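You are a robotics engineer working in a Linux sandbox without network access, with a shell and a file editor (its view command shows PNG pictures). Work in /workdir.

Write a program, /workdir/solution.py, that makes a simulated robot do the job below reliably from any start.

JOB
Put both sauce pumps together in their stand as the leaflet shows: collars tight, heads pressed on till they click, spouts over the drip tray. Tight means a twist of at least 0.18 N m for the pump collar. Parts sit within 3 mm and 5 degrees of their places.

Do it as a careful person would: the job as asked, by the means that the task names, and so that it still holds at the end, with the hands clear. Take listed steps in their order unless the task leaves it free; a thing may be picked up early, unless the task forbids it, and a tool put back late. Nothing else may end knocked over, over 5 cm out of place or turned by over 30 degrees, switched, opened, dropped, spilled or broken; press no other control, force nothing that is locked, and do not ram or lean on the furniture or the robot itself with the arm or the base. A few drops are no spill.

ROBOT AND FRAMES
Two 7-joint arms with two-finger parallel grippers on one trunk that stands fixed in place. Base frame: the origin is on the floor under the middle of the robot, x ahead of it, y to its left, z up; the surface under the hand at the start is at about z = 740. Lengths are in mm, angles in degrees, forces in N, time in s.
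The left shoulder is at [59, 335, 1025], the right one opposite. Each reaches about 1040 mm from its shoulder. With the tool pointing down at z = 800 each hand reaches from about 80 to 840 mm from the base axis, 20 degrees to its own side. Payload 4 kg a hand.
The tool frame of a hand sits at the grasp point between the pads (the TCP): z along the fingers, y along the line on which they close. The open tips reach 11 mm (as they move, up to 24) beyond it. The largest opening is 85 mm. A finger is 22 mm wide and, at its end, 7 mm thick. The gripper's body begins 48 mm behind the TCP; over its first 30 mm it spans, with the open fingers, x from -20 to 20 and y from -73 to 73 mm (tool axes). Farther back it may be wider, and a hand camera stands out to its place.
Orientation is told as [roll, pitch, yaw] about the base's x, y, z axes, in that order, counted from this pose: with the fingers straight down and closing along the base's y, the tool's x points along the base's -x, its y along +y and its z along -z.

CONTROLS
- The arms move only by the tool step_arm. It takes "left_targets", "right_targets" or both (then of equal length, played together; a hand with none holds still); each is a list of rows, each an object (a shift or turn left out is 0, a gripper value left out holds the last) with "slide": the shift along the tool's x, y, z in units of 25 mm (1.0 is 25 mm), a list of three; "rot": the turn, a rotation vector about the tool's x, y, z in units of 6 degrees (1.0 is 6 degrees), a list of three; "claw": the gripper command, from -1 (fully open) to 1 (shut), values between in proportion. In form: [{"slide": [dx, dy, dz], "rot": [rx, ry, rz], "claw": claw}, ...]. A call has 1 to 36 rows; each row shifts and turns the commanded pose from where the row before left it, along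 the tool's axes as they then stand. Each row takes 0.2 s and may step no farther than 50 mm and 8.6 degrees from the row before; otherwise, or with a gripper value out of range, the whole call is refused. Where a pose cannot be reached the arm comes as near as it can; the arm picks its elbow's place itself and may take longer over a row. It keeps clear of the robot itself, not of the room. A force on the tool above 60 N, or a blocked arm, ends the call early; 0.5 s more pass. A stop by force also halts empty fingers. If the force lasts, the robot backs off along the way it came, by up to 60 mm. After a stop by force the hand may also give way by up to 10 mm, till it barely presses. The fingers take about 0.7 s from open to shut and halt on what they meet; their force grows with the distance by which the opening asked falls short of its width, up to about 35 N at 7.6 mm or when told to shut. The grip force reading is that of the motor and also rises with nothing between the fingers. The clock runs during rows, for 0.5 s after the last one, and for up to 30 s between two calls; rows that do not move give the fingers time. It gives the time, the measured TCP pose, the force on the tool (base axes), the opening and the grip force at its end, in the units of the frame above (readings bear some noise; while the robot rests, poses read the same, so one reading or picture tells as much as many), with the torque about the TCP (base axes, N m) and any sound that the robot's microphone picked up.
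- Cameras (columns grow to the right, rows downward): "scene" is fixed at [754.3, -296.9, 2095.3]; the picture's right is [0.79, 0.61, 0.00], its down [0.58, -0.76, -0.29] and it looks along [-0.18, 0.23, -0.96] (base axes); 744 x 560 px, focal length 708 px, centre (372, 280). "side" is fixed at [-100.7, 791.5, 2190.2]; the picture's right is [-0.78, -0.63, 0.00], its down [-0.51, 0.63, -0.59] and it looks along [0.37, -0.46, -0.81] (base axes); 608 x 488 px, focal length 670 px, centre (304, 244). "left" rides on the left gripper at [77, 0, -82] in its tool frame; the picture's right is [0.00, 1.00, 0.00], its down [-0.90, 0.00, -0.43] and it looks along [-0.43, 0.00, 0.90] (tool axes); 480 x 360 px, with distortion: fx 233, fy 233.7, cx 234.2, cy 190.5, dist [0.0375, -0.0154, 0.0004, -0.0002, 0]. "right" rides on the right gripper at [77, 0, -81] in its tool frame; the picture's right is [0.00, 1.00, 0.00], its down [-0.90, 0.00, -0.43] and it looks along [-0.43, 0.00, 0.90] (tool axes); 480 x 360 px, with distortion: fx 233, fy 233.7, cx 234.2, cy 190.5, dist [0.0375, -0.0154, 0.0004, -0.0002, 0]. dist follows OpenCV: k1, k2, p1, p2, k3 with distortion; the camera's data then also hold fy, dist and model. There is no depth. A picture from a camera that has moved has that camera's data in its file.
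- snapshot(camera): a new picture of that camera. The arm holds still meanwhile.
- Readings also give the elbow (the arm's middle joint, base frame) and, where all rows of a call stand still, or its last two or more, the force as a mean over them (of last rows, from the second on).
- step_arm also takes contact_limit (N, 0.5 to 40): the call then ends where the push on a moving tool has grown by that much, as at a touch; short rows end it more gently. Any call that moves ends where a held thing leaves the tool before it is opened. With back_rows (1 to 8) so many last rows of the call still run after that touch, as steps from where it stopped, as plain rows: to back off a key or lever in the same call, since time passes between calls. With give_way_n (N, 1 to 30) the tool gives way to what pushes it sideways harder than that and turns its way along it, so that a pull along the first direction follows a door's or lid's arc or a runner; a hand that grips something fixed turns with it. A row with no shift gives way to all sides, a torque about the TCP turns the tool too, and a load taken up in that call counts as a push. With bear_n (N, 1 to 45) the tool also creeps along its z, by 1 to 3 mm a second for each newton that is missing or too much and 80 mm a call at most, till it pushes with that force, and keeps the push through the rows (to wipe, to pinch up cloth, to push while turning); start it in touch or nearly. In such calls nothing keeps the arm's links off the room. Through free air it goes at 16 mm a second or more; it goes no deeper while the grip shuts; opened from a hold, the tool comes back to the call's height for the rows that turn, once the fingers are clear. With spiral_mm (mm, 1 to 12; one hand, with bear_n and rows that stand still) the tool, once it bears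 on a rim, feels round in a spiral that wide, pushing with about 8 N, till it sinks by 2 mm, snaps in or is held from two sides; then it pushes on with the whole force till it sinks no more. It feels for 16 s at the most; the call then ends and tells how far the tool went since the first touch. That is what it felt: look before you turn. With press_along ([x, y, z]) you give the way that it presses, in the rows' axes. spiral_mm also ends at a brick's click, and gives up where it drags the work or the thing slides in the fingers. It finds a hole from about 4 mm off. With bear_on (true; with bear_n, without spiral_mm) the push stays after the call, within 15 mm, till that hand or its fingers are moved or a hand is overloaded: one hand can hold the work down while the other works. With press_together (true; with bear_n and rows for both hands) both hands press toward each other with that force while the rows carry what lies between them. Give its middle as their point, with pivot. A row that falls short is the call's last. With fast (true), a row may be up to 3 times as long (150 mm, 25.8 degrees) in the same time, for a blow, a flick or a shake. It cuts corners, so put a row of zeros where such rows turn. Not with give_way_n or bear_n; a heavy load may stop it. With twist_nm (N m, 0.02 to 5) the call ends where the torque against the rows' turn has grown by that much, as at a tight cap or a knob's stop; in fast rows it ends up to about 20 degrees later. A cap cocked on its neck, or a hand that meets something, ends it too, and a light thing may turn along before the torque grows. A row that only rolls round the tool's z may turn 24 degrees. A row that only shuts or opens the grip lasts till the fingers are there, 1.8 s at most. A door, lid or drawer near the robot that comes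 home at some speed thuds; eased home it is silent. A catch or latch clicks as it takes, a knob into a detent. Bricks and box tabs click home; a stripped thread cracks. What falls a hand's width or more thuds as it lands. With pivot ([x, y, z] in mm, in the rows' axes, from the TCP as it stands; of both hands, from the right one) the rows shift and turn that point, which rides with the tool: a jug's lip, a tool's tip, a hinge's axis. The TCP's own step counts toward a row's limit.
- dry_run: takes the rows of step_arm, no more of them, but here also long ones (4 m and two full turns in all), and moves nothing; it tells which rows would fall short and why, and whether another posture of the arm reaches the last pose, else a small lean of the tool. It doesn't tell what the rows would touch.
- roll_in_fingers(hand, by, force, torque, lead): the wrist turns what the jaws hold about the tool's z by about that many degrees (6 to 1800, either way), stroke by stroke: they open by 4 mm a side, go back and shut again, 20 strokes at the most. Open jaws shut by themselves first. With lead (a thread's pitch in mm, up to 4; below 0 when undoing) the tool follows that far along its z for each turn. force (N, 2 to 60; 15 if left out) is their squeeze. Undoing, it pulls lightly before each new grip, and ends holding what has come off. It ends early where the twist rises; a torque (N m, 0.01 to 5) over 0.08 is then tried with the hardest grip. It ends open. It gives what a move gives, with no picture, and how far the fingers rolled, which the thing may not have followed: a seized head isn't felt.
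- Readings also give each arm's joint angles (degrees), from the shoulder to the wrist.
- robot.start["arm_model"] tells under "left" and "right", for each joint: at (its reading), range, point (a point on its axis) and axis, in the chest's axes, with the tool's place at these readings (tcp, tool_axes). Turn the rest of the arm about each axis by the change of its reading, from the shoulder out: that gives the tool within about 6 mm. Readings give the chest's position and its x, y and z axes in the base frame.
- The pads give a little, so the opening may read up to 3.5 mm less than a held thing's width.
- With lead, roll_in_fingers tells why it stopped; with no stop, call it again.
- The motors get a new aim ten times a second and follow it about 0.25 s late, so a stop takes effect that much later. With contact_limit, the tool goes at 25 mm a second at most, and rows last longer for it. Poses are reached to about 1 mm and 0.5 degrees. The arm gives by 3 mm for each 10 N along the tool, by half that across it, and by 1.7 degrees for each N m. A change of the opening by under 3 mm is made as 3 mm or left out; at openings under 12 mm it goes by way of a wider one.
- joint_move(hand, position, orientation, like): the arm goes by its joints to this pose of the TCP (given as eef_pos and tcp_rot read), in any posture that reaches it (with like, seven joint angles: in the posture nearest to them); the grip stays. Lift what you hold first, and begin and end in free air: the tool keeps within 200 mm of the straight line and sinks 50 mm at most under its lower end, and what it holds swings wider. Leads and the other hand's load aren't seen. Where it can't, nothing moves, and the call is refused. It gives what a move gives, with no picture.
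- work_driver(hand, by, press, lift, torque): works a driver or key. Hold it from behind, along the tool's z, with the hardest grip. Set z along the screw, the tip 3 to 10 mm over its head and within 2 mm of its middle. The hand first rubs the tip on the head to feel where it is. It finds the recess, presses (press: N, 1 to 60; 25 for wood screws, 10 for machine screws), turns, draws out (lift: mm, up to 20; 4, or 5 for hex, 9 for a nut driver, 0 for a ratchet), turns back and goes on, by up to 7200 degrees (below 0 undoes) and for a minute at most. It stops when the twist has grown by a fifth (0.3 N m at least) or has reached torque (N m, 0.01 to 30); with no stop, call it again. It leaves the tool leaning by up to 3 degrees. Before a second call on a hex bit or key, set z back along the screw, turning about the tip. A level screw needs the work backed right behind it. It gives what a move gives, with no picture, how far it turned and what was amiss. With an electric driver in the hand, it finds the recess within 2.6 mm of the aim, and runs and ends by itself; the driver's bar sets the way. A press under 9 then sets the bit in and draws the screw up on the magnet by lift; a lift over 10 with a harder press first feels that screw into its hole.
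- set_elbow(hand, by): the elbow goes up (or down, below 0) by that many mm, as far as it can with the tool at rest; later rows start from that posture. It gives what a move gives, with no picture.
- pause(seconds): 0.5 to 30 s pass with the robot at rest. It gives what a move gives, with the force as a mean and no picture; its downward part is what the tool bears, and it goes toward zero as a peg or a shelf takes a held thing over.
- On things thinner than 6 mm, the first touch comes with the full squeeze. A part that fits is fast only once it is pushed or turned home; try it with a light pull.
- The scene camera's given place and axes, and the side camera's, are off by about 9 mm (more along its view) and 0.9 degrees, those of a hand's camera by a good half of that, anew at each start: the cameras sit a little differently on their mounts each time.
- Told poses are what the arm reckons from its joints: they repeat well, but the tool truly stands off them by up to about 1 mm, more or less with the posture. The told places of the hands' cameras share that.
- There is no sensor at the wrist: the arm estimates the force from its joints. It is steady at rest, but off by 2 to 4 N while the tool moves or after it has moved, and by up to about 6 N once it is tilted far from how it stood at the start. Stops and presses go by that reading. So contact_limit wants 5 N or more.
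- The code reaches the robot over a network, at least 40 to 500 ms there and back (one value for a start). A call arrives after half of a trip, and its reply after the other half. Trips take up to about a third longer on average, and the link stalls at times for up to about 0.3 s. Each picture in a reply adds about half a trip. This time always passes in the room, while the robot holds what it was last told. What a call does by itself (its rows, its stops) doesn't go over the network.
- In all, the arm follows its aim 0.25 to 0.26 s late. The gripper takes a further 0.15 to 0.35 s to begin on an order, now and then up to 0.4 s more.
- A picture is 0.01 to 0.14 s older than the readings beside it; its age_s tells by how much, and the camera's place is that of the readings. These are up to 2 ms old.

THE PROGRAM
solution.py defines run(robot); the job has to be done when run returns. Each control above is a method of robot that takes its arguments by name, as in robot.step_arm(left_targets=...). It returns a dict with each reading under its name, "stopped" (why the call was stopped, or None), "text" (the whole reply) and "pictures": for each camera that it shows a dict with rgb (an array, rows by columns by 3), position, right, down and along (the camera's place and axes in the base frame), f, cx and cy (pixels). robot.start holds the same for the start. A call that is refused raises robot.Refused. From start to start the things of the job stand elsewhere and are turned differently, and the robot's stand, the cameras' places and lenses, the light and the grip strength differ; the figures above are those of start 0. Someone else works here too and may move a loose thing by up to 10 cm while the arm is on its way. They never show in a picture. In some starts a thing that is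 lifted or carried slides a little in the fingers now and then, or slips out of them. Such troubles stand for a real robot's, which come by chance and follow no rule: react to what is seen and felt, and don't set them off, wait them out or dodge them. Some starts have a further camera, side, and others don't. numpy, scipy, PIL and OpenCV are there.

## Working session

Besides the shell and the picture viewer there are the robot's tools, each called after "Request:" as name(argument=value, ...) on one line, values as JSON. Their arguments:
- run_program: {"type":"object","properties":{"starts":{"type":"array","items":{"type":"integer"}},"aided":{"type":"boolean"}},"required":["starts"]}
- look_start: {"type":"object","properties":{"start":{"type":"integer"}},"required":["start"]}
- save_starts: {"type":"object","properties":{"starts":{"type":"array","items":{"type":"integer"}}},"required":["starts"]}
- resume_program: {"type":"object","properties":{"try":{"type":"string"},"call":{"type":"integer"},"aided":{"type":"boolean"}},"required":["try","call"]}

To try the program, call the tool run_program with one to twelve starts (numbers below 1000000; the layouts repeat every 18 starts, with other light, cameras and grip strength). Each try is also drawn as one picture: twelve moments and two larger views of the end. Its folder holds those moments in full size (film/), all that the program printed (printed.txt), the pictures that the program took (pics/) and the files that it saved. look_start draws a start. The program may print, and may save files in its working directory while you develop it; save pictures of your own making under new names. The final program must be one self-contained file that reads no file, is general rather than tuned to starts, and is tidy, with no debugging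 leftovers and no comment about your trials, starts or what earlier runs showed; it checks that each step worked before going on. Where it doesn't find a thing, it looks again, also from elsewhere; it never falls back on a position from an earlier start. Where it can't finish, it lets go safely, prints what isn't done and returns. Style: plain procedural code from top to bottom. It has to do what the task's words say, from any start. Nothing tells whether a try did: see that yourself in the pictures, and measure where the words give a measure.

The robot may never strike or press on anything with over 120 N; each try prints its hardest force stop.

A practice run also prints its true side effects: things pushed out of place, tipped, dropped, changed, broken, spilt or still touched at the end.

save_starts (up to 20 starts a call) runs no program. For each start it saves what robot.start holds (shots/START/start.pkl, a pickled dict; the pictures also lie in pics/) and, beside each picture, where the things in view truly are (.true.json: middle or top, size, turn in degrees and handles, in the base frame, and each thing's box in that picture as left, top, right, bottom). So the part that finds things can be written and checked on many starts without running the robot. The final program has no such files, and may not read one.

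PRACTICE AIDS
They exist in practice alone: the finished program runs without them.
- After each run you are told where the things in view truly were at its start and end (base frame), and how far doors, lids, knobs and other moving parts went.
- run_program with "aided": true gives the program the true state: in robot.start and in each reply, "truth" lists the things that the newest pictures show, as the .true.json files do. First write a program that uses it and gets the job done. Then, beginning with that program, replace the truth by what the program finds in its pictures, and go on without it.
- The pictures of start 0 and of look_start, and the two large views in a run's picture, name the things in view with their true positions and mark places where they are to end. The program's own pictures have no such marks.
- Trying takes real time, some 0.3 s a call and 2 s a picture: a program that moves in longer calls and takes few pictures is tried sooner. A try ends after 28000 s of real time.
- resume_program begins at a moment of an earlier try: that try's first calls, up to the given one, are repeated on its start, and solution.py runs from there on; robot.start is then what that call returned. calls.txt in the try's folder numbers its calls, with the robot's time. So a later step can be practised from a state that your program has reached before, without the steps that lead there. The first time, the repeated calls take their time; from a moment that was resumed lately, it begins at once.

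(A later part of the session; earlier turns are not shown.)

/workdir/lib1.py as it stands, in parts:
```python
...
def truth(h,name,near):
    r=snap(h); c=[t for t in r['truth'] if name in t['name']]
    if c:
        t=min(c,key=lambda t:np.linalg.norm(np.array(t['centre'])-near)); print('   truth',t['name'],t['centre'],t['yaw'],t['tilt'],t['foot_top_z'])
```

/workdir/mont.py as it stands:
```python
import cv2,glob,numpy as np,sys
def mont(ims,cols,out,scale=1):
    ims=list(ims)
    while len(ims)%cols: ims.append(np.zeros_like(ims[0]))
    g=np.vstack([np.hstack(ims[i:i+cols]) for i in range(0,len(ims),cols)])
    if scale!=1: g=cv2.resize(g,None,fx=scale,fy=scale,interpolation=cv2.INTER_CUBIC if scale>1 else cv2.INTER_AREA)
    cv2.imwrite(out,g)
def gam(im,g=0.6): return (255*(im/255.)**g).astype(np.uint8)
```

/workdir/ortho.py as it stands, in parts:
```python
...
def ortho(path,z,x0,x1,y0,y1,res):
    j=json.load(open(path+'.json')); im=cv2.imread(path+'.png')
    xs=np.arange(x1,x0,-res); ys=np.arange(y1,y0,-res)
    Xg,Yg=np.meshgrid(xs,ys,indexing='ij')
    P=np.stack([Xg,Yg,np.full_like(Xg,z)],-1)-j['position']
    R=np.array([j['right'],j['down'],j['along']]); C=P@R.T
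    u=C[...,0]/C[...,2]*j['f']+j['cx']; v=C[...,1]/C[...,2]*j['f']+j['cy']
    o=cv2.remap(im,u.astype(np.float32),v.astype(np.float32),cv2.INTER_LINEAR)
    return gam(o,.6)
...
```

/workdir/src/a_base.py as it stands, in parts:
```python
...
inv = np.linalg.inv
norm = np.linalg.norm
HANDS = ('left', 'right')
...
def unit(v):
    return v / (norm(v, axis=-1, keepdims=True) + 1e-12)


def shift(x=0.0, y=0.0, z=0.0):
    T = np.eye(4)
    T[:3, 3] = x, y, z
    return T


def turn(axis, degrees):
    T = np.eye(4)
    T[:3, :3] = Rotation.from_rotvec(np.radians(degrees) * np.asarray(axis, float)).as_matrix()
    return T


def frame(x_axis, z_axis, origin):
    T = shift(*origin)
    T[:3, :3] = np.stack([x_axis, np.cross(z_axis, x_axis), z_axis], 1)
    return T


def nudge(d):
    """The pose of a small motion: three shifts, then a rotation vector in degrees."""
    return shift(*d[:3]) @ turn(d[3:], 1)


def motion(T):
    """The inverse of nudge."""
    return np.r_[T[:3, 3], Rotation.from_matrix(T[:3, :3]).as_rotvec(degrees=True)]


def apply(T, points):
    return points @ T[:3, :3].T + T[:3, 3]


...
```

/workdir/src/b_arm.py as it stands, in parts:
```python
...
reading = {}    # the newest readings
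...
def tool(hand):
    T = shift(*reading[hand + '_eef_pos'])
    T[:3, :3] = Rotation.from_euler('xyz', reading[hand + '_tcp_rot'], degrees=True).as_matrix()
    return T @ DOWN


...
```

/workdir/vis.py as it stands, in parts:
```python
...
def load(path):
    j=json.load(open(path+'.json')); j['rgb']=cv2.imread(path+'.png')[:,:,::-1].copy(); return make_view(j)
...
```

View /workdir/v/a.png

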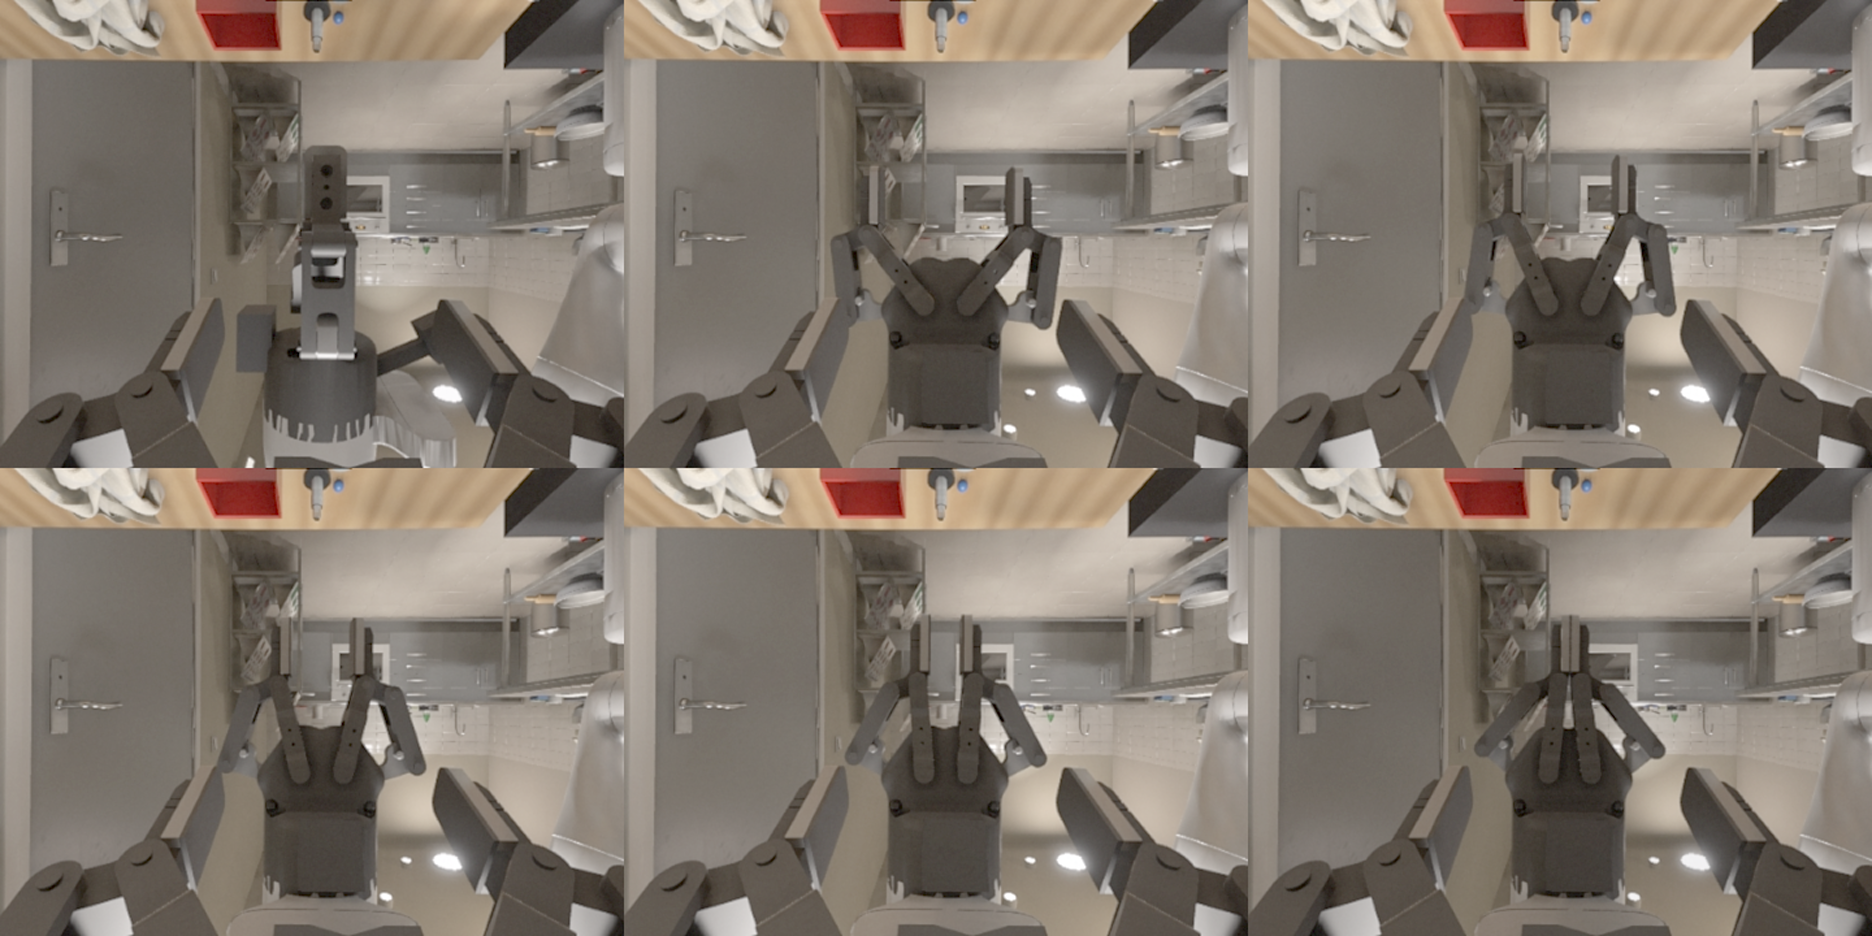

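```bash
cd /workdir && cat > src/c_shape.py <<'E'
# ---------------------------------------------------------------- shapes

def box(width, depth, bottom, top, x=0.0, y=0.0, edges='tbs', hole=None):
    """A solid; edges names those that show in pictures: top, bottom, sides."""
    return dict(T=shift(x, y, (bottom + top) / 2), half=np.array([width, depth, top - bottom]) / 2,
                round=False, edges=edges, hole=hole)


def rod(radius, bottom, top, x=0.0, y=0.0, edges='tbs', hole=None):
    return dict(box(2 * radius, 2 * radius, bottom, top, x, y, edges, hole), round=True)


def pipe(radius, start, end):
    start, end = np.array(start, float), np.array(end, float)
    return dict(rod(radius, 0, norm(end - start), edges='s'), T=frame(X, unit(end - start), (start + end) / 2))


def rectangle(width, depth, z, x, y):
    return box(width, depth, z, z, x, y, 't')


def line(a, b, gap):
    count = max(2, int(norm(b - a) / gap))
    return a + np.outer(np.arange(count) + 0.5, b - a) / count, np.tile(unit(b - a), (count, 1))


def creases(solid, gap):
    """Points on the sharp edges of a solid, with the directions of these edges."""
    a, b, c = solid['half']
    levels = [z for z, name in ((c, 't'), (-c, 'b')) if name in solid['edges']]
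    pieces = []
    if solid['round']:
        t = np.linspace(0, 2 * np.pi, max(12, int(2 * np.pi * a / gap)), endpoint=False)
        ring = np.c_[np.cos(t), np.sin(t), 0 * t]
        pieces += [(a * ring + z * Z, np.cross(Z, ring)) for z in levels]
    else:
        corners = np.array([[a, b, 0], [-a, b, 0], [-a, -b, 0], [a, -b, 0]])
        for i, corner in enumerate(corners):
            pieces += [line(corner + z * Z, corners[i - 1] + z * Z, gap) for z in levels]
            if 's' in solid['edges']:
                pieces.append(line(corner - c * Z, corner + c * Z, gap))
    return [(apply(solid['T'], p), t @ solid['T'][:3, :3].T) for p, t in pieces]


def filling(solid, gap, inset):
    """A lattice of points through a solid, kept back from its outer faces by inset."""
    half = np.maximum(solid['half'] - inset, 0)
    steps = [np.linspace(-h, h, 1 + int(np.ceil(2 * h / gap))) for h in half]
    points = np.stack(np.meshgrid(*steps), -1).reshape(-1, 3)
    if solid['round']:
        points[:, :2] *= (abs(points[:, :2]).max(1) / (norm(points[:, :2], axis=1) + 1e-9))[:, None]
    points = apply(solid['T'], points)
    if solid['hole']:
        hole = solid['hole']
        local = abs(apply(inv(hole['T']), points)) / (hole['half'] + 1e-6)
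        across = norm(local[:, :2], axis=1) if hole['round'] else local[:, :2].max(1)
        points = points[(across >= 1) | (local[:, 2] > 1)]
    return points


def shape(solids, gap=2.0, ball=False):
    holes = [s['hole'] or box(0, 0, 0, 0) for s in solids]
    pieces = [piece for s in solids for q in (s, s['hole']) if q for piece in creases(q, gap)]
    both = solids + holes
    inside = np.vstack([filling(s, 4, 1.5) for s in solids])
    return dict(solids=solids, gap=gap, ball=ball, creases=pieces,
                into=inv(np.array([s['T'] for s in both])), half=np.array([s['half'] for s in both]),
                round=np.array([s['round'] for s in both]),
                inside=inside[np.linspace(0, len(inside) - 1, 60).astype(int)],
                bulk=np.vstack([filling(s, 7, 0) for s in solids]))


def hidden(model, points, eye):
    """Which points the model hides from the eye; both are given in the model's frame."""
    count = len(model['solids'])
    half = (model['half'] + np.repeat([-0.08, 0.08], count)[:, None]).clip(0)[:, None]
    p = points @ model['into'][:, :3, :3].transpose(0, 2, 1) + model['into'][:, None, :3, 3]
    d = (model['into'][:, :3, :3] @ eye + model['into'][:, :3, 3])[:, None] - p + 1e-9
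    middle, spread = -p / d, half / abs(d)
    near, far = middle - spread, middle + spread
    a = d[..., 0] ** 2 + d[..., 1] ** 2
    b = (p[..., 0] * d[..., 0] + p[..., 1] * d[..., 1]) / a
    root = np.sqrt((b * b - (p[..., 0] ** 2 + p[..., 1] ** 2 - half[..., 0] ** 2) / a).clip(0))
    circle = model['round'][:, None]
    enter = np.maximum(np.where(circle, -b - root, np.maximum(near[..., 0], near[..., 1])), near[..., 2]).clip(0)
    leave = np.minimum(np.where(circle, -b + root, np.minimum(far[..., 0], far[..., 1])), far[..., 2]).clip(None, 1)
    in_hole = np.minimum(leave[:count], leave[count:]) - np.maximum(enter[:count], enter[count:])
    return (leave[:count] - enter[:count] - in_hole.clip(0) > 1e-4).any(0)


def outline(model, eye):
    """The model's edges as the eye sees them: points and directions."""
    if model['ball']:
        along = unit(eye)
        facing = frame(unit(np.cross(along, X + 0.01 * Y)), along, (0, 0, 0))
        return creases(dict(rod(7, 0, 0, edges='t'), T=facing), 1.5)[0]
    pieces = list(model['creases'])
    for solid, into in zip(model['solids'], model['into']):
        if solid['round'] and 's' in solid['edges']:
            radius, _, half = solid['half']
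            x, y, _ = apply(into, eye)
            for sign in (1, -1):
                t = np.arctan2(y, x) + sign * np.arccos(min(1, radius / np.hypot(x, y)))
                ends = apply(solid['T'], np.array([[radius * np.cos(t), radius * np.sin(t), z] for z in (-half, half)]))
                pieces.append(line(*ends, model['gap']))
    points, directions = (np.vstack(column) for column in zip(*pieces))
    seen = ~hidden(model, points, eye)
    return points[seen], directions[seen]


def fingertip(width):
    """How far the fingers reach beyond the TCP."""
    return np.sqrt(57.5 ** 2 - (np.clip(width, 0, 86) / 2 - 5.5) ** 2) - 33


def gripper(width):
    """The hand as boxes in the tool frame; the first six are the fingers."""
    tip, w = fingertip(width), width / 2
    fingers = [box(across, outer - inner, back, front, y=side * (outer + inner) / 2)
               for across, inner, outer, back, front in ((22, w, w + 7, tip - 7, tip),
                                                         (22, w, w + 13, tip - 38, tip - 7),
                                                         (38, max(w - 10, 0), w + 31, tip - 55, tip - 38))
               for side in (1, -1)]
    return fingers + [box(38, 2 * min(w + 52, 74), -95, min(tip - 55, -47)), box(76, 88, -150, -85),
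                      box(26, 60, -120, -76, x=-45), box(62, 34, -112, -73, x=69),
                      box(135, 100, -180, -143, x=18), box(104, 104, -370, -150)]


POCKET_X, POCKET_Y, TRAY_Y = 48.5, 37.6, -54.4
JAR = shape([box(54, 74.3, 0, 78, hole=box(49, 70, 3, 78))], 3)
SHAPE = {
    'stand': shape([box(183, 165.4, 0, 8.3, edges='t'), rectangle(157, 47, 12.2, 0, TRAY_Y),
                    box(161, 52, 8.3, 12.2, 0, TRAY_Y, '', box(153, 43.2, 8.3, 12.2, 0, TRAY_Y, 'b'))] +
                   [s for x in (-POCKET_X, POCKET_X) for s in (
                       box(66.8, 86.9, 8.3, 45, x, POCKET_Y, hole=box(56.8, 76.8, 8.3, 45, x, POCKET_Y, 'b')),
                       rectangle(60.3, 80.3, 45, x, POCKET_Y), rectangle(65.8, 17.1, 8.4, x, -17.1))], 4),
    'strawberry jar': JAR,
    'chocolate jar': JAR,
    'lid': shape([box(47, 67, 0, 6), box(58.3, 78.5, 6, 8.3, edges='tb'), rod(15.6, 8.3, 24, hole=rod(12, 0, 24))]),
    'barrel': shape([rod(10.9, 0, 85), rod(15, 85, 93, hole=rod(8.7, 85, 93, edges='t'))]),
    'ball': shape([rod(6, -5, 5, edges='')], ball=True),
    'plunger': shape([rod(6.4, 0, 13), rod(5.8, 13, 62.8, edges='s'), rod(13.5, 62.8, 66.5),
                      rod(5.6, 66.5, 91), rod(4, 91, 102)]),
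    'collar': shape([rod(21.1, 0, 26.6, hole=rod(7, 0, 26.6, edges='t'))]),
    'head': shape([rod(11.7, 0, 22), rod(17.1, 22, 26.3), pipe(3.8, (0, -11.7, 17), (0, -83.6, 14.3)),
                   pipe(3.8, (0, -83.6, 14.3), (0, -85.5, 4.2))]),
    'tray': shape([box(150, 41, 0, 19)], 3),
}

E
cat > src/d_see.py <<'E'
# ---------------------------------------------------------------- pictures

mount = {hand: np.eye(4) for hand in HANDS}     # how each hand camera sits off its told place


def make_view(picture, hand, tool_pose, width):
    K = np.array([[picture['f'], 0, picture['cx']], [0, picture.get('fy', picture['f']), picture['cy']], [0, 0, 1]])
    rgb = np.asarray(picture['rgb'], np.uint8)
    maps = cv2.initUndistortRectifyMap(K, np.array(picture.get('dist', np.zeros(5)), float), None, K,
                                       rgb.shape[1::-1], cv2.CV_32FC1)
    rgb = cv2.remap(rgb, *maps, cv2.INTER_CUBIC, borderMode=cv2.BORDER_REPLICATE)
    smooth = cv2.GaussianBlur(rgb.astype(np.float32), (0, 0), 0.6)
    mixed = smooth @ np.array([[0.33, 0.8, 0.4], [0.34, -0.8, 0.4], [0.33, 0, -0.8]], np.float32)
    gx, gy = cv2.Scharr(mixed, -1, 1, 0, scale=1 / 32), cv2.Scharr(mixed, -1, 0, 1, scale=1 / 32)
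    tensor = np.dstack([(gx * gx).sum(2), (gx * gy).sum(2), (gy * gy).sum(2)])
    tensor /= (cv2.GaussianBlur(smooth.mean(2), (0, 0), 8)[..., None] + 30) ** 2
    told = shift(*picture['position'])
    told[:3, :3] = Rotation.from_matrix(np.array([picture[k] for k in ('right', 'down', 'along')]).T).as_matrix()
    return dict(hand=hand, K=K, told=told, tool=tool_pose, rgb=rgb, tensor=tensor,
                fingers=shape(gripper(width + 1)[:7], 1000))


def camera(view):
    return view['told'] @ mount[view['hand']]


def project(view, points):
    """Pixels of points given in the camera's frame."""
    K = view['K']
    return points[..., :2] / np.maximum(points[..., 2:], 1) * [K[0, 0], K[1, 1]] + K[:2, 2]


def sample(image, pixels, how=cv2.INTER_LINEAR):
    return cv2.remap(image, pixels.astype(np.float32), None, how)


def body(kind, pose):
    return dict(kind=kind, T=pose)


def visible_edges(view, thing, others=()):
    """The thing's edge points that the view shows: in its own frame, as pixels, and their normals there."""
    cam = camera(view)
    relative = inv(cam) @ thing['T']
    points, directions = outline(SHAPE[thing['kind']], inv(relative)[:3, 3])
    pixels = project(view, apply(relative, points))
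    keep = (pixels > 4).all(1) & (pixels < np.array(view['rgb'].shape[1::-1]) - 5).all(1)
    covers = [(view['fingers'], view['tool'])] + [(SHAPE[o['kind']], o['T']) for o in others if o is not thing]
    for model, pose in covers:
        if keep.any():
            keep[keep] = ~hidden(model, apply(inv(pose) @ thing['T'], points[keep]), apply(inv(pose), cam[:3, 3]))
    points, pixels = points[keep], pixels[keep]
    along = unit(project(view, apply(relative, points + 0.1 * directions[keep])) - pixels)
    return points, pixels, along[:, ::-1] * [1, -1]


def match_edges(view, pixels, normals, blur):
    """For each pixel, how far along its normal the picture has an edge, and how surely."""
    steps = np.arange(-int(3 * blur + 2), int(3 * blur + 2) + 0.1, 0.5)
    J = sample(view['tensor'], pixels[:, None] + steps[:, None] * normals[:, None], cv2.INTER_CUBIC)
    nx, ny = normals[:, :1], normals[:, 1:]
    across = J[..., 0] * nx ** 2 + 2 * J[..., 1] * nx * ny + J[..., 2] * ny ** 2
    strength = (across - 4 * (J[..., 0] + J[..., 2] - across)).clip(0)[:, 1:-1]
    g = np.sqrt(across.clip(1e-9))
    a, b, c = g[:, :-2], g[:, 1:-1], g[:, 2:]
    peak = (b > a) & (b >= c)
    place = steps[1:-1] + np.where(peak, 0.25 * (a - c) / np.minimum(a - 2 * b + c, -1e-9), 0)
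    weight = peak * strength / (strength + 0.02 ** 2) * np.exp(-0.5 * (place / blur) ** 2)
    total = weight.sum(1)
    return (weight * place).sum(1) / (total + 1e-9), total


def edge_equations(view, thing, others, blur):
    """Pixel errors of a thing's edges, their weights, and how they change as the thing or the camera moves."""
    points, pixels, normals = visible_edges(view, thing, others)
    if len(points) < 5:
        return np.zeros(0), np.zeros(0), np.zeros((0, 6)), np.zeros((0, 6))
    errors, sureness = match_edges(view, pixels, normals, blur)
    relative = inv(camera(view)) @ thing['T']
    seen = apply(relative, points)
    g = normals * view['K'].diagonal()[:2] / seen[:, 2:]
    g = np.c_[g, -(g * seen[:, :2]).sum(1) / seen[:, 2]]
    h = g @ relative[:3, :3]
    return (errors, sureness, np.c_[h, np.radians(np.cross(points, h))], -np.c_[g, np.radians(np.cross(seen, g))])


def fit(thing, views, blurs, slack, others=(), home=None):
    """Moves a thing onto its edges in the views and returns the share of its outline that they bear out.

    slack tells how far (mm and degrees, about its own axes) it is expected to lie from the pose home.
    """
    home = thing['T'] if home is None else home
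    support = 0.0
    for blur in blurs:
        errors, sureness, J, _ = (np.concatenate(c) for c in zip(*(edge_equations(v, thing, others, blur) for v in views)))
        if len(errors) < 8:
            return 0.0
        weights = sureness / (sureness + 0.15) / (0.6 + 0.3 * blur) ** 2
        prior = 1 / np.array(slack, float) ** 2
        A = J.T @ (J * weights[:, None]) + np.diag(prior)
        thing['T'] = thing['T'] @ nudge(np.linalg.solve(A, J.T @ (weights * errors) + prior * motion(inv(thing['T']) @ home)))
        support = np.minimum(sureness, 1).mean()
    return support


def calibrate(views, things, slacks, blurs):
    """Fits the cameras' mounts together with things that lie still on the table."""
    homes = [np.eye(4)] * 2 + [t['T'] for t in things]
    prior = 1 / np.concatenate([[4, 4, 4, 0.6, 0.6, 0.6]] * 2 + slacks) ** 2
    for blur in blurs:
        poses = [mount[hand] for hand in HANDS] + [t['T'] for t in things]
        A = np.diag(prior)
        b = prior * np.concatenate([motion(inv(pose) @ home) for pose, home in zip(poses, homes)])
        for view, (i, thing) in itertools.product(views, enumerate(things)):
            errors, sureness, by_thing, by_camera = edge_equations(view, thing, things, blur)
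            weights = sureness / (sureness + 0.15) / (2 + 0.5 * blur) ** 2
            J = np.c_[by_camera, by_thing]
            at = np.r_[6 * HANDS.index(view['hand']) + np.arange(6), 12 + 6 * i + np.arange(6)]
            A[np.ix_(at, at)] += J.T @ (J * weights[:, None])
            b[at] += J.T @ (weights * errors)
        poses = [pose @ nudge(d) for pose, d in zip(poses, np.linalg.solve(A, b).reshape(-1, 6))]
        mount.update(zip(HANDS, poses))
        for thing, pose in zip(things, poses[2:]):
            thing['T'] = pose

E
cat > off.py <<'E'
# offline helpers: load program pieces and recorded runs
import glob,pickle,json,time,sys,os
src=''.join(open(f).read()+'\n' for f in sorted(glob.glob('/workdir/src/*.py')))
open('/workdir/prog.py','w').write(src)
import prog as P
from prog import *
from mont import mont,gam
KIND={'pump stand':'stand','jar lid':'lid','pump barrel':'barrel','valve ball':'ball','pump plunger':'plunger','pump collar':'collar','pump head':'head','drip tray':'tray','strawberry jar':'strawberry jar','chocolate jar':'chocolate jar'}
MID={'stand':(0,0,22.5),'lid':(0,0,12),'barrel':(0,0,46.5),'ball':(0,0,0),'plunger':(0,0,51),'collar':(0,0,13.3),'head':(0,-36,13.3),'tray':(0,0,9.5),'strawberry jar':(0,0,39),'chocolate jar':(0,0,39)}
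def rundir(s): return sorted(glob.glob(f'/workdir/runs/*_start{s}'))[-1]
def load_run(d,only=None,make=True):
    L=pickle.load(open(d+'/log.pkl','rb')); files=[f for f in sorted(glob.glob(d+'/pics/*.png')) if not os.path.basename(f).startswith('000')]
    views=[];i=0;truth={}
    for n,k,r in L:
        if n=='snapshot':
            f=files[i]; i+=1; h=k['camera']
            if h in HANDS and (only is None or only(i-1)):
                p=dict(r['pictures'][h]); p['rgb']=cv2.imread(f)[:,:,::-1].copy()
                v=make_view(p,h,P.tool(h),P.reading[h+'_width']); v['file']=f; v['truth']=r.get('truth'); views.append(v)
        elif n!='dry_run': P.reading.update(r)
        for t in r.get('truth',[]):
            if t['name'] in KIND: truth[(t['name'],t['centre'][1]>0 and 'stand' not in t['name'])]=t
    return views,list(truth.values())
def truth_body(t):
    k=KIND[t['name']]; b=body(k,shift(*t['centre'])@turn(Z,t['yaw'])@shift(*(-np.array(MID[k])))); b['truth']=t
    if k=='stand': b['T'][2,3]=740
    return b
def draw(view,things,scale=2,g=.6,others=()):
    im=cv2.resize(gam(view['rgb'][:,:,::-1],g),None,fx=scale,fy=scale,interpolation=cv2.INTER_CUBIC)
    for t in things:
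        _,uv,_=visible_edges(view,t,others)
        for u,v in (uv+.5)*scale-.5: cv2.circle(im,(int(u*8),int(v*8)),5,(0,255,0),-1,cv2.LINE_AA,3)
    return im
def crop(view,thing,size=240,scale=3,others=(),g=.6,things=None):
    im=draw(view,things or [thing],scale,g,others); c=project(view,apply(inv(camera(view))@thing['T'],SHAPE[thing['kind']]['inside'].mean(0)))
    return cv2.getRectSubPix(im,(size,size),tuple(float(x) for x in c*scale))
np.set_printoptions(suppress=True,linewidth=200,precision=2)
E
cat > t1.py <<'E'
from off import *
out={}
for s in range(36,54):
    V,tr=load_run(rundir(s)); t0=time.time()
    for h in HANDS: mount[h]=np.eye(4)
    st=truth_body([t for t in tr if 'stand' in t['name']][0]); T0=st['T'].copy()
    SV=V[0:4]+V[10:14]
    calibrate(SV,[st],[[20,20,.5,.2,.2,5]],[6,5,4,3,2,1.5,1,.7,.7])
    sup=[fit(body('stand',st['T']),[v],[.7],[.001]*6) for v in SV]
    print(s,motion(mount['left']),motion(mount['right']),'stand',motion(inv(T0)@st['T'])[[0,1,2,5]],np.round(sup,2),round(time.time()-t0,1))
    out[s]=(dict(mount),st['T'])
pickle.dump(out,open('cal.pkl','wb'))
E
python t1.py
```

```text
36 [ 2.72  5.52 -0.76 -0.59 -0.32 -0.25] [-0.27 -3.63 -8.74 -0.44  0.63 -0.05] stand [-0.13 -0.46  0.69 -0.55] [0.77 0.71 0.81 0.77 0.73 0.3  0.56 0.59] 0.3
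37 [-0.1   3.21 -7.38 -0.69  0.22 -0.97] [-0.36  4.15  6.51  0.39  0.2   0.1 ] stand [-0.16 -2.03 -0.45  0.4 ] [0.73 0.57 0.58 0.53 0.7  0.73 0.71 0.77] 0.3
38 [-4.35 -4.25  5.9  -0.1   0.29  0.39] [-2.46 -3.55  3.49  0.49 -0.05 -0.21] stand [-1.3  -0.26  0.06 -0.04] [0.7  0.64 0.68 0.6  0.74 0.47 0.6  0.52] 0.3
39 [-1.56  6.38 -6.84 -0.2  -0.5  -0.03] [ 6.35  2.26 -4.43  0.18  0.06 -1.03] stand [ 0.05 -0.64 -0.29  0.54] [0.76 0.61 0.64 0.58 0.65 0.44 0.56 0.45] 0.3
40 [ 2.99  1.95  3.55 -0.32 -0.36 -0.43] [  8.64   2.27 -10.34   0.4   -1.31  -0.53] stand [ 0.5  -0.83 -0.41  0.44] [0.8  0.62 0.73 0.61 0.68 0.52 0.64 0.42] 0.3
41 [ 3.69  5.58 -4.97 -0.34 -0.05 -1.19] [ 2.48 -1.7   1.7   0.06  0.33 -0.03] stand [-1.65 -1.15 -0.75 -0.22] [0.7  0.5  0.49 0.46 0.7  0.68 0.65 0.51] 0.3
42 [-0.06  3.1  -3.84 -0.21  0.03 -0.56] [ 1.54  1.7  -3.39  0.33  1.13 -0.21] stand [ 0.72  0.1  -0.02  0.29] [0.73 0.76 0.79 0.76 0.75 0.59 0.48 0.5 ] 0.4
43 [-5.78  4.87 -6.15  0.07  0.65  0.19] [ 0.54  5.07 -5.64 -0.12  0.42  0.6 ] stand [ 1.13  0.24 -0.76  0.22] [0.64 0.47 0.55 0.48 0.71 0.55 0.63 0.5 ] 0.4
44 [ 3.13 -1.19  3.62 -0.07 -0.29  0.21] [ 6.75  2.65 -9.52  0.57 -0.8  -1.02] stand [-0.75 -0.44 -0.55 -0.04] [0.71 0.55 0.67 0.59 0.54 0.35 0.41 0.45] 0.3
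45 [-4.25  2.44 -7.06  0.58  0.44  0.05] [-0.96  5.83 -7.27  0.09  0.11  1.31] stand [-0.67  0.61  0.34 -0.21] [0.54 0.52 0.53 0.47 0.65 0.53 0.57 0.5 ] 0.4
46 [-1.83 -0.73 -4.3  -0.2   0.51  0.01] [-1.26  3.98 -0.99  0.12 -0.01  0.33] stand [-0.33 -0.3  -0.68 -0.47] [0.68 0.65 0.6  0.54 0.79 0.62 0.75 0.61] 0.4
47 [  0.57   1.19 -17.86  -0.1    0.22  -0.34] [ 0.31  1.34 -3.18  0.74  0.14 -0.26] stand [-0.71  0.37 -0.53  0.52] [0.74 0.37 0.78 0.57 0.66 0.52 0.55 0.33] 0.3
48 [-3.43  0.72 -6.89  0.78  1.06  0.66] [-4.9   2.16  2.6  -0.06  0.61  0.35] stand [-2.57  0.56 -0.56 -0.05] [0.62 0.39 0.58 0.57 0.65 0.54 0.52 0.52] 0.3
49 [-4.45 -4.82 -2.54 -0.01 -0.68  0.7 ] [-3.05 -2.9  -6.95 -0.08 -0.34 -1.  ] stand [-0.82 -1.97 -0.21  0.45] [0.76 0.54 0.72 0.53 0.76 0.53 0.68 0.55] 0.4
50 [ 2.52 -2.75 -0.77 -0.7  -0.75  0.64] [ 3.32  0.45  6.01  1.91 -0.51  0.08] stand [ 0.9   0.04 -0.1  -0.44] [0.77 0.64 0.76 0.53 0.64 0.25 0.48 0.56] 0.4
51 [ 0.24 -0.15  5.51 -0.34  0.08  0.16] [ 1.8   2.52 -7.63 -0.15 -0.17 -0.37] stand [-0.38 -0.68 -0.05  0.17] [0.78 0.66 0.7  0.65 0.6  0.65 0.67 0.52] 0.4
52 [ 3.06  4.52 -4.24  0.12 -0.17  0.23] [ 1.87  3.51 -3.78 -0.83 -0.41 -0.22] stand [ 0.62 -0.09  0.14  0.09] [0.73 0.79 0.8  0.77 0.74 0.51 0.58 0.49] 0.4
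53 [ 0.22  2.36  4.34  0.16 -0.05  0.27] [ 3.81 -2.61  0.79  0.34  0.29 -0.36] stand [-0.8  -1.73  0.65  0.49] [0.61 0.42 0.67 0.5  0.75 0.59 0.76 0.65] 0.3
```

```bash
cd /workdir && cat > t2.py <<'E'
from off import *
C=pickle.load(open('cal.pkl','rb')); ims=[]
for s,o in ((47,0),(50,10),(40,10)):
    V,tr=load_run(rundir(s)); mount.update(C[s][0]); st=body('stand',C[s][1])
    ims+=[crop(v,st,480,2,g=.8) for v in V[o:o+4]]
mont(ims,4,'v/a.png')
E
rm -f v/a.png; python t2.py
```

```text
(no output)
```

View /workdir/v/a.png

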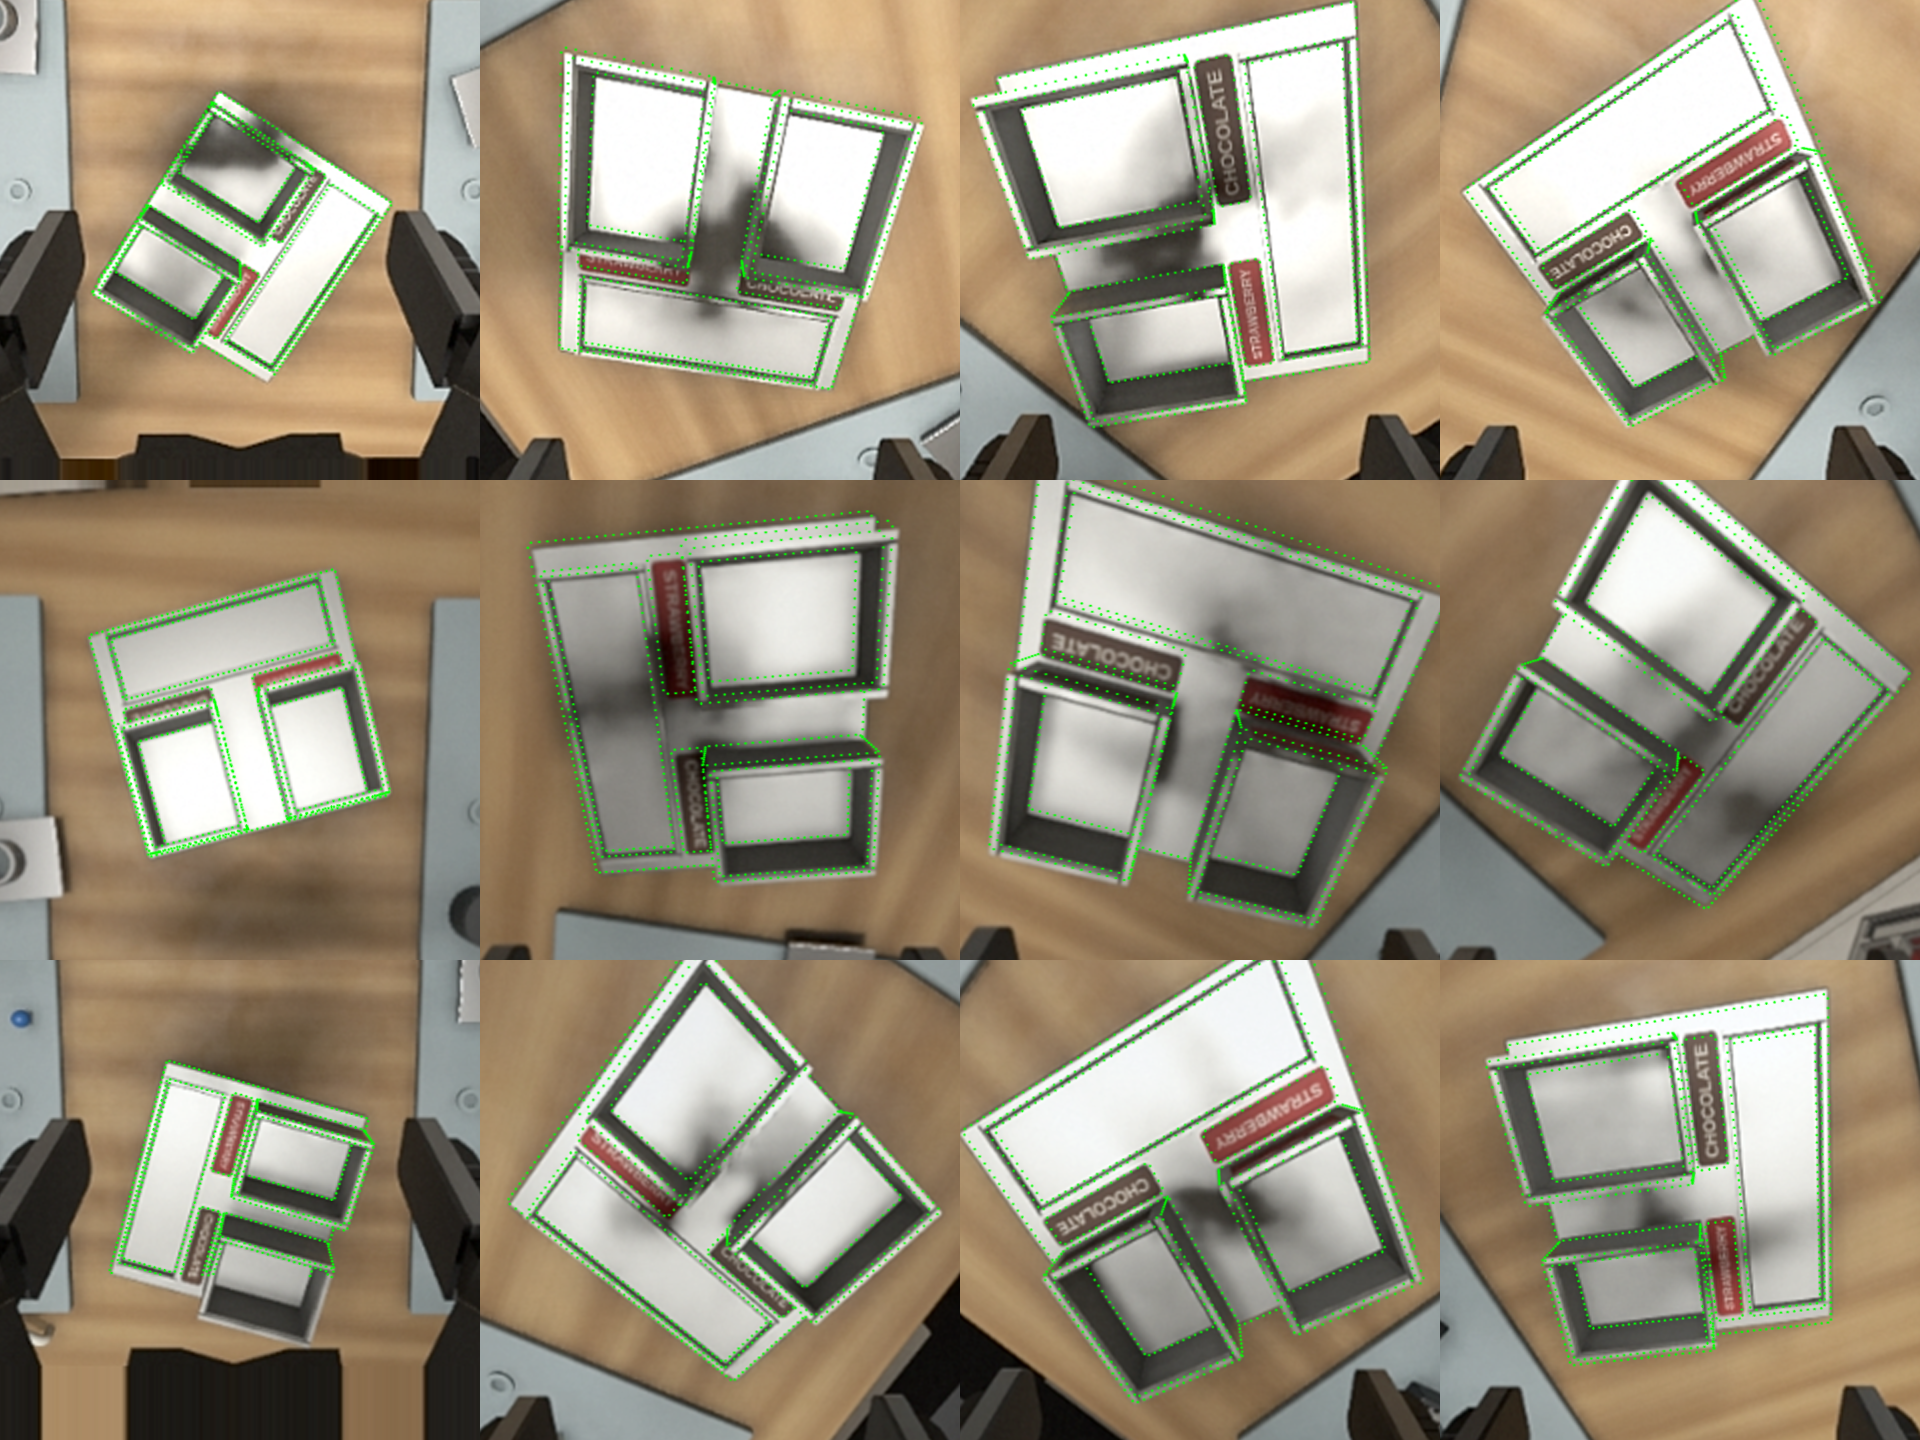

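```bash
cd /workdir && python - <<'E'
s=open('src/d_see.py').read()
s=s.replace("""    return dict(hand=hand, K=K, told=told, tool=tool_pose, rgb=rgb, tensor=tensor,
""","""    lines = np.dstack([tensor[..., 0] - tensor[..., 2], 2 * tensor[..., 1]])
    lines = cv2.GaussianBlur(lines / (norm(lines, axis=2, keepdims=True) + 0.03 ** 2), (0, 0), 1.0)
    return dict(hand=hand, K=K, told=told, own=np.eye(4), tool=tool_pose, rgb=rgb, tensor=tensor, lines=lines,
""")
s=s.replace("return view['told'] @ mount[view['hand']]","return view['told'] @ mount[view['hand']] @ view['own']")
a=s.index("def calibrate")
s=s[:a]+'''def lattice(*ranges):
    return np.array(list(itertools.product(*ranges)), float)


def shifted_pixels(view, points, shifts):
    """Pixels (shift, point) of points in the base frame under each of the shifts."""
    into = view['K'] @ inv(camera(view))[:3]
    a, b = (points @ into[:, :3].T + into[:, 3]).astype(np.float32), (shifts @ into[:, :3].T).astype(np.float32)
    depth = np.maximum(a[:, 2] + b[:, 2:], 1)
    return cv2.merge([(a[:, i] + b[:, i:i + 1]) / depth for i in (0, 1)])


def edge_scores(thing, views, shifts, others=(), most=70):
    """How well the thing's edges lie along those of the views, under each of the shifts."""
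    total, count = np.zeros(len(shifts)), 20
    for view in views:
        points, _, normals = visible_edges(view, thing, others)
        if len(points) > 5:
            every = 1 + len(points) // most
            points, (nx, ny) = points[::every], normals[::every].T
            lines = sample(view['lines'], shifted_pixels(view, apply(thing['T'], points), shifts))
            total += lines.reshape(len(shifts), -1) @ np.c_[nx * nx - ny * ny, 2 * nx * ny].ravel().astype(np.float32)
            count += len(points)
    return total / count


def calibrate(views, things, slacks, blurs):
    """Fits the cameras' mounts together with things that lie still on the table."""
    homes = [np.eye(4)] * (2 + len(views)) + [t['T'] for t in things]
    prior = 1 / np.concatenate([[4, 4, 4, 0.6, 0.6, 0.6]] * 2 + [[0.4, 0.4, 0.4, 0.06, 0.06, 0.06]] * len(views) + slacks) ** 2
    for blur in blurs:
        poses = [mount[hand] for hand in HANDS] + [v['own'] for v in views] + [t['T'] for t in things]
        A = np.diag(prior)
        b = prior * np.concatenate([motion(inv(pose) @ home) for pose, home in zip(poses, homes)])
        for (i, view), (j, thing) in itertools.product(enumerate(views, 2), enumerate(things, 2 + len(views))):
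            errors, sureness, by_thing, by_camera = edge_equations(view, thing, things, blur)
            weights = sureness / (sureness + 0.15) / (1 + 0.5 * blur) ** 2
            J = np.c_[by_camera, by_camera, by_thing]
            at = (6 * np.array([[HANDS.index(view['hand'])], [i], [j]]) + np.arange(6)).ravel()
            A[np.ix_(at, at)] += J.T @ (J * weights[:, None])
            b[at] += J.T @ (weights * errors)
        poses = [pose @ nudge(d) for pose, d in zip(poses, np.linalg.solve(A, b).reshape(-1, 6))]
        mount.update(zip(HANDS, poses))
        for view, pose in zip(views, poses[2:]):
            view['own'] = pose
        for thing, pose in zip(things, poses[2 + len(views):]):
            thing['T'] = pose


def align_on(stand, view):
    """Sets a view's own offset so that it shows the stand where that is thought to be."""
    shifts = lattice(np.arange(-20, 21, 2), np.arange(-20, 21, 2), np.arange(-10, 11, 5))
    tries = []
    for yaw in (-2, 0, 2):
        turned = body('stand', stand['T'] @ turn(Z, yaw))
        scores = edge_scores(turned, [view], shifts, most=200)
        seen = body('stand', shift(*shifts[scores.argmax()]) @ turned['T'])
        tries.append((fit(seen, [view], (2, 1.5, 1.5, 1, 1, 1, 0.7, 0.7), (5, 5, 5, 0.6, 0.6, 2)), seen['T']))
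    support, pose = max(tries, key=lambda t: t[0])
    view['own'] = view['own'] @ inv(camera(view)) @ stand['T'] @ inv(pose) @ camera(view)
    return support

'''
open('src/d_see.py','w').write(s)
E
cat > t1.py <<'E'
from off import *
out={}
for s in range(36,54):
    V,tr=load_run(rundir(s)); t0=time.time()
    for h in HANDS: mount[h]=np.eye(4)
    st=truth_body([t for t in tr if 'stand' in t['name']][0]); T0=st['T'].copy()
    SV=V[0:4]+V[10:14]
    s0=[align_on(st,v) for v in SV]
    calibrate(SV,[st],[[20,20,.5,.2,.2,5]],[1,1,1,.7,.7,.7])
    sup=[fit(body('stand',st['T']),[v],[.7],[.001]*6) for v in SV]
    print(s,motion(mount['left']),motion(mount['right']),'stand',motion(inv(T0)@st['T'])[[0,1,2,5]],np.round([min(s0),min(sup)],2),np.sqrt(np.mean([motion(v['own'])**2 for v in SV],0)),round(time.time()-t0,1))
    out[s]=(dict(mount),st['T'])
pickle.dump(out,open('cal.pkl','wb'))
E
python t1.py
```

```text
36 [ 2.17  6.37 -0.16 -0.36 -0.31 -0.18] [ 1.98 -2.74 -8.06 -0.22  0.13 -0.5 ] stand [-0.16  0.67  0.14 -0.52] [0.8  0.79] [0.69 0.61 0.44 0.07 0.06 0.02] 1.1
37 [ 0.56  5.52 -6.98 -0.24 -0.05 -0.29] [-1.16  4.21  6.13  0.44  0.24  0.39] stand [-0.2  -0.86 -0.29  0.01] [0.77 0.76] [0.65 0.66 0.37 0.07 0.06 0.02] 1.2
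38 [-3.29 -3.72  5.74  0.02  0.09  0.16] [-0.14 -3.06  3.29  0.68 -0.5  -0.63] stand [-1.34  0.09  0.17  0.18] [0.71 0.72] [0.49 0.47 0.34 0.05 0.04 0.01] 1.2
39 [-3.91  7.28 -6.59 -0.03 -0.13  0.29] [ 3.57  1.28 -5.58 -0.15  0.48 -0.14] stand [ 0.63 -0.74 -0.42  0.11] [0.78 0.75] [0.66 0.6  0.37 0.07 0.06 0.02] 1.0
40 [ 2.26  2.37  3.26 -0.25 -0.22 -0.4 ] [  3.7    0.16 -11.84  -0.05  -0.45   0.21] stand [ 1.1  -0.95 -0.53  0.26] [0.81 0.79] [0.61 0.57 0.37 0.07 0.06 0.02] 1.0
41 [ 2.93  7.39 -4.86 -0.01 -0.06 -0.33] [ 2.94 -0.57  0.81  0.24  0.23 -0.01] stand [-1.75 -0.49 -0.43 -0.36] [0.8 0.8] [0.54 0.64 0.4  0.07 0.05 0.02] 1.0
42 [-0.32  3.14 -3.75 -0.19 -0.05 -0.17] [ 4.26  1.42 -2.95  0.32  0.55  0.05] stand [-0.19  0.18 -0.26 -0.13] [0.8 0.8] [0.57 0.5  0.48 0.04 0.06 0.02] 1.0
43 [-5.97  4.18 -8.08 -0.1   0.68  0.19] [ 1.59  6.31 -6.03  0.1   0.23  0.3 ] stand [ 1.23  0.03 -0.39  0.41] [0.7  0.71] [0.58 0.59 0.38 0.06 0.05 0.02] 1.0
44 [ 1.83 -0.21  3.28  0.1  -0.06  0.44] [  1.31   1.32 -13.09   0.31   0.08  -0.12] stand [-0.06 -0.73 -0.37 -0.49] [0.66 0.67] [0.67 0.71 0.35 0.07 0.06 0.03] 1.1
45 [-2.96  1.55 -6.79  0.37  0.28 -0.21] [-0.66  3.94 -7.26 -0.27  0.11  1.03] stand [-0.64  0.6  -0.22 -0.  ] [0.64 0.6 ] [0.59 0.48 0.35 0.04 0.06 0.02] 1.2
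46 [-2.35  0.05 -5.49 -0.09  0.56  0.18] [ 0.45  4.45 -1.39  0.18 -0.31 -0.  ] stand [-0.19 -0.29 -0.35 -0.43] [0.76 0.76] [0.37 0.44 0.33 0.05 0.03 0.02] 1.0
47 [ -0.99  -0.65 -18.81  -0.33   0.59  -0.16] [-1.89  0.48 -4.68  0.48  0.44  0.13] stand [-1.14  0.25 -0.61  0.4 ] [0.78 0.78] [0.85 0.74 0.52 0.09 0.09 0.03] 1.0
48 [ 1.9  -0.63 -8.1   0.49  0.11  0.03] [-2.39  1.7   2.77 -0.17  0.11  0.09] stand [-2.12  0.41 -0.41  0.19] [0.69 0.68] [0.72 0.59 0.42 0.06 0.07 0.03] 1.0
49 [-5.83 -5.69 -3.04 -0.14 -0.4   0.72] [-4.47 -4.28 -7.63 -0.28 -0.13 -0.5 ] stand [-0.84 -1.82 -0.3   0.29] [0.81 0.8 ] [0.55 0.5  0.36 0.06 0.05 0.02] 1.1
50 [ 0.37 -1.38 -0.99 -0.45 -0.16  0.06] [ 2.09 -5.51  3.83  0.87 -0.18 -0.37] stand [1.26 0.48 0.23 0.18] [0.73 0.76] [0.61 0.66 0.37 0.07 0.06 0.02] 1.1
51 [-0.77 -0.59  5.61 -0.43  0.25  0.33] [ 0.97  1.1  -7.77 -0.43 -0.01 -0.3 ] stand [-0.48 -0.72 -0.22  0.1 ] [0.66 0.7 ] [0.4  0.37 0.34 0.04 0.04 0.02] 1.1
52 [ 2.71  4.83 -3.98  0.27 -0.11  0.24] [ 0.81  7.16 -2.49 -0.05 -0.16 -0.39] stand [ 0.69  1.01 -0.29  0.14] [0.75 0.76] [0.56 0.63 0.33 0.07 0.05 0.02] 1.2
53 [ 1.46  1.8   4.86  0.02 -0.26  0.42] [ 5.   -3.41  1.03  0.24  0.   -0.04] stand [-0.8  -1.51  0.14  0.18] [0.71 0.67] [0.51 0.44 0.32 0.05 0.04 0.01] 1.1
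```

```bash
cd /workdir && sed -i 's/\[\[4, 4, 4, 0.6, 0.6, 0.6\]\] \* 2/[[4, 4, 8, 0.4, 0.4, 0.4]] * 2/' src/d_see.py && python t1.py >/dev/null && cat > t2.py <<'E'
from off import *
C=pickle.load(open('cal.pkl','rb')); ims=[]
SHAPE['pads']=shape(gripper(85)[:6],1.5)
for s,o in ((47,0),(36,0),(40,10),(51,0),(38,0),(45,10)):
    V,tr=load_run(rundir(s)); mount.update(C[s][0]); v=V[o+2]; v['fingers']=shape([box(0,0,0,0)])
    im=draw(v,[body('pads',v['tool'])],3,.5)
    ims.append(im[3*200:,3*60:3*420])
mont(ims,2,'v/a.png',.9)
E
rm -f v/a.png; python t2.py
```

```text
(no output)
```

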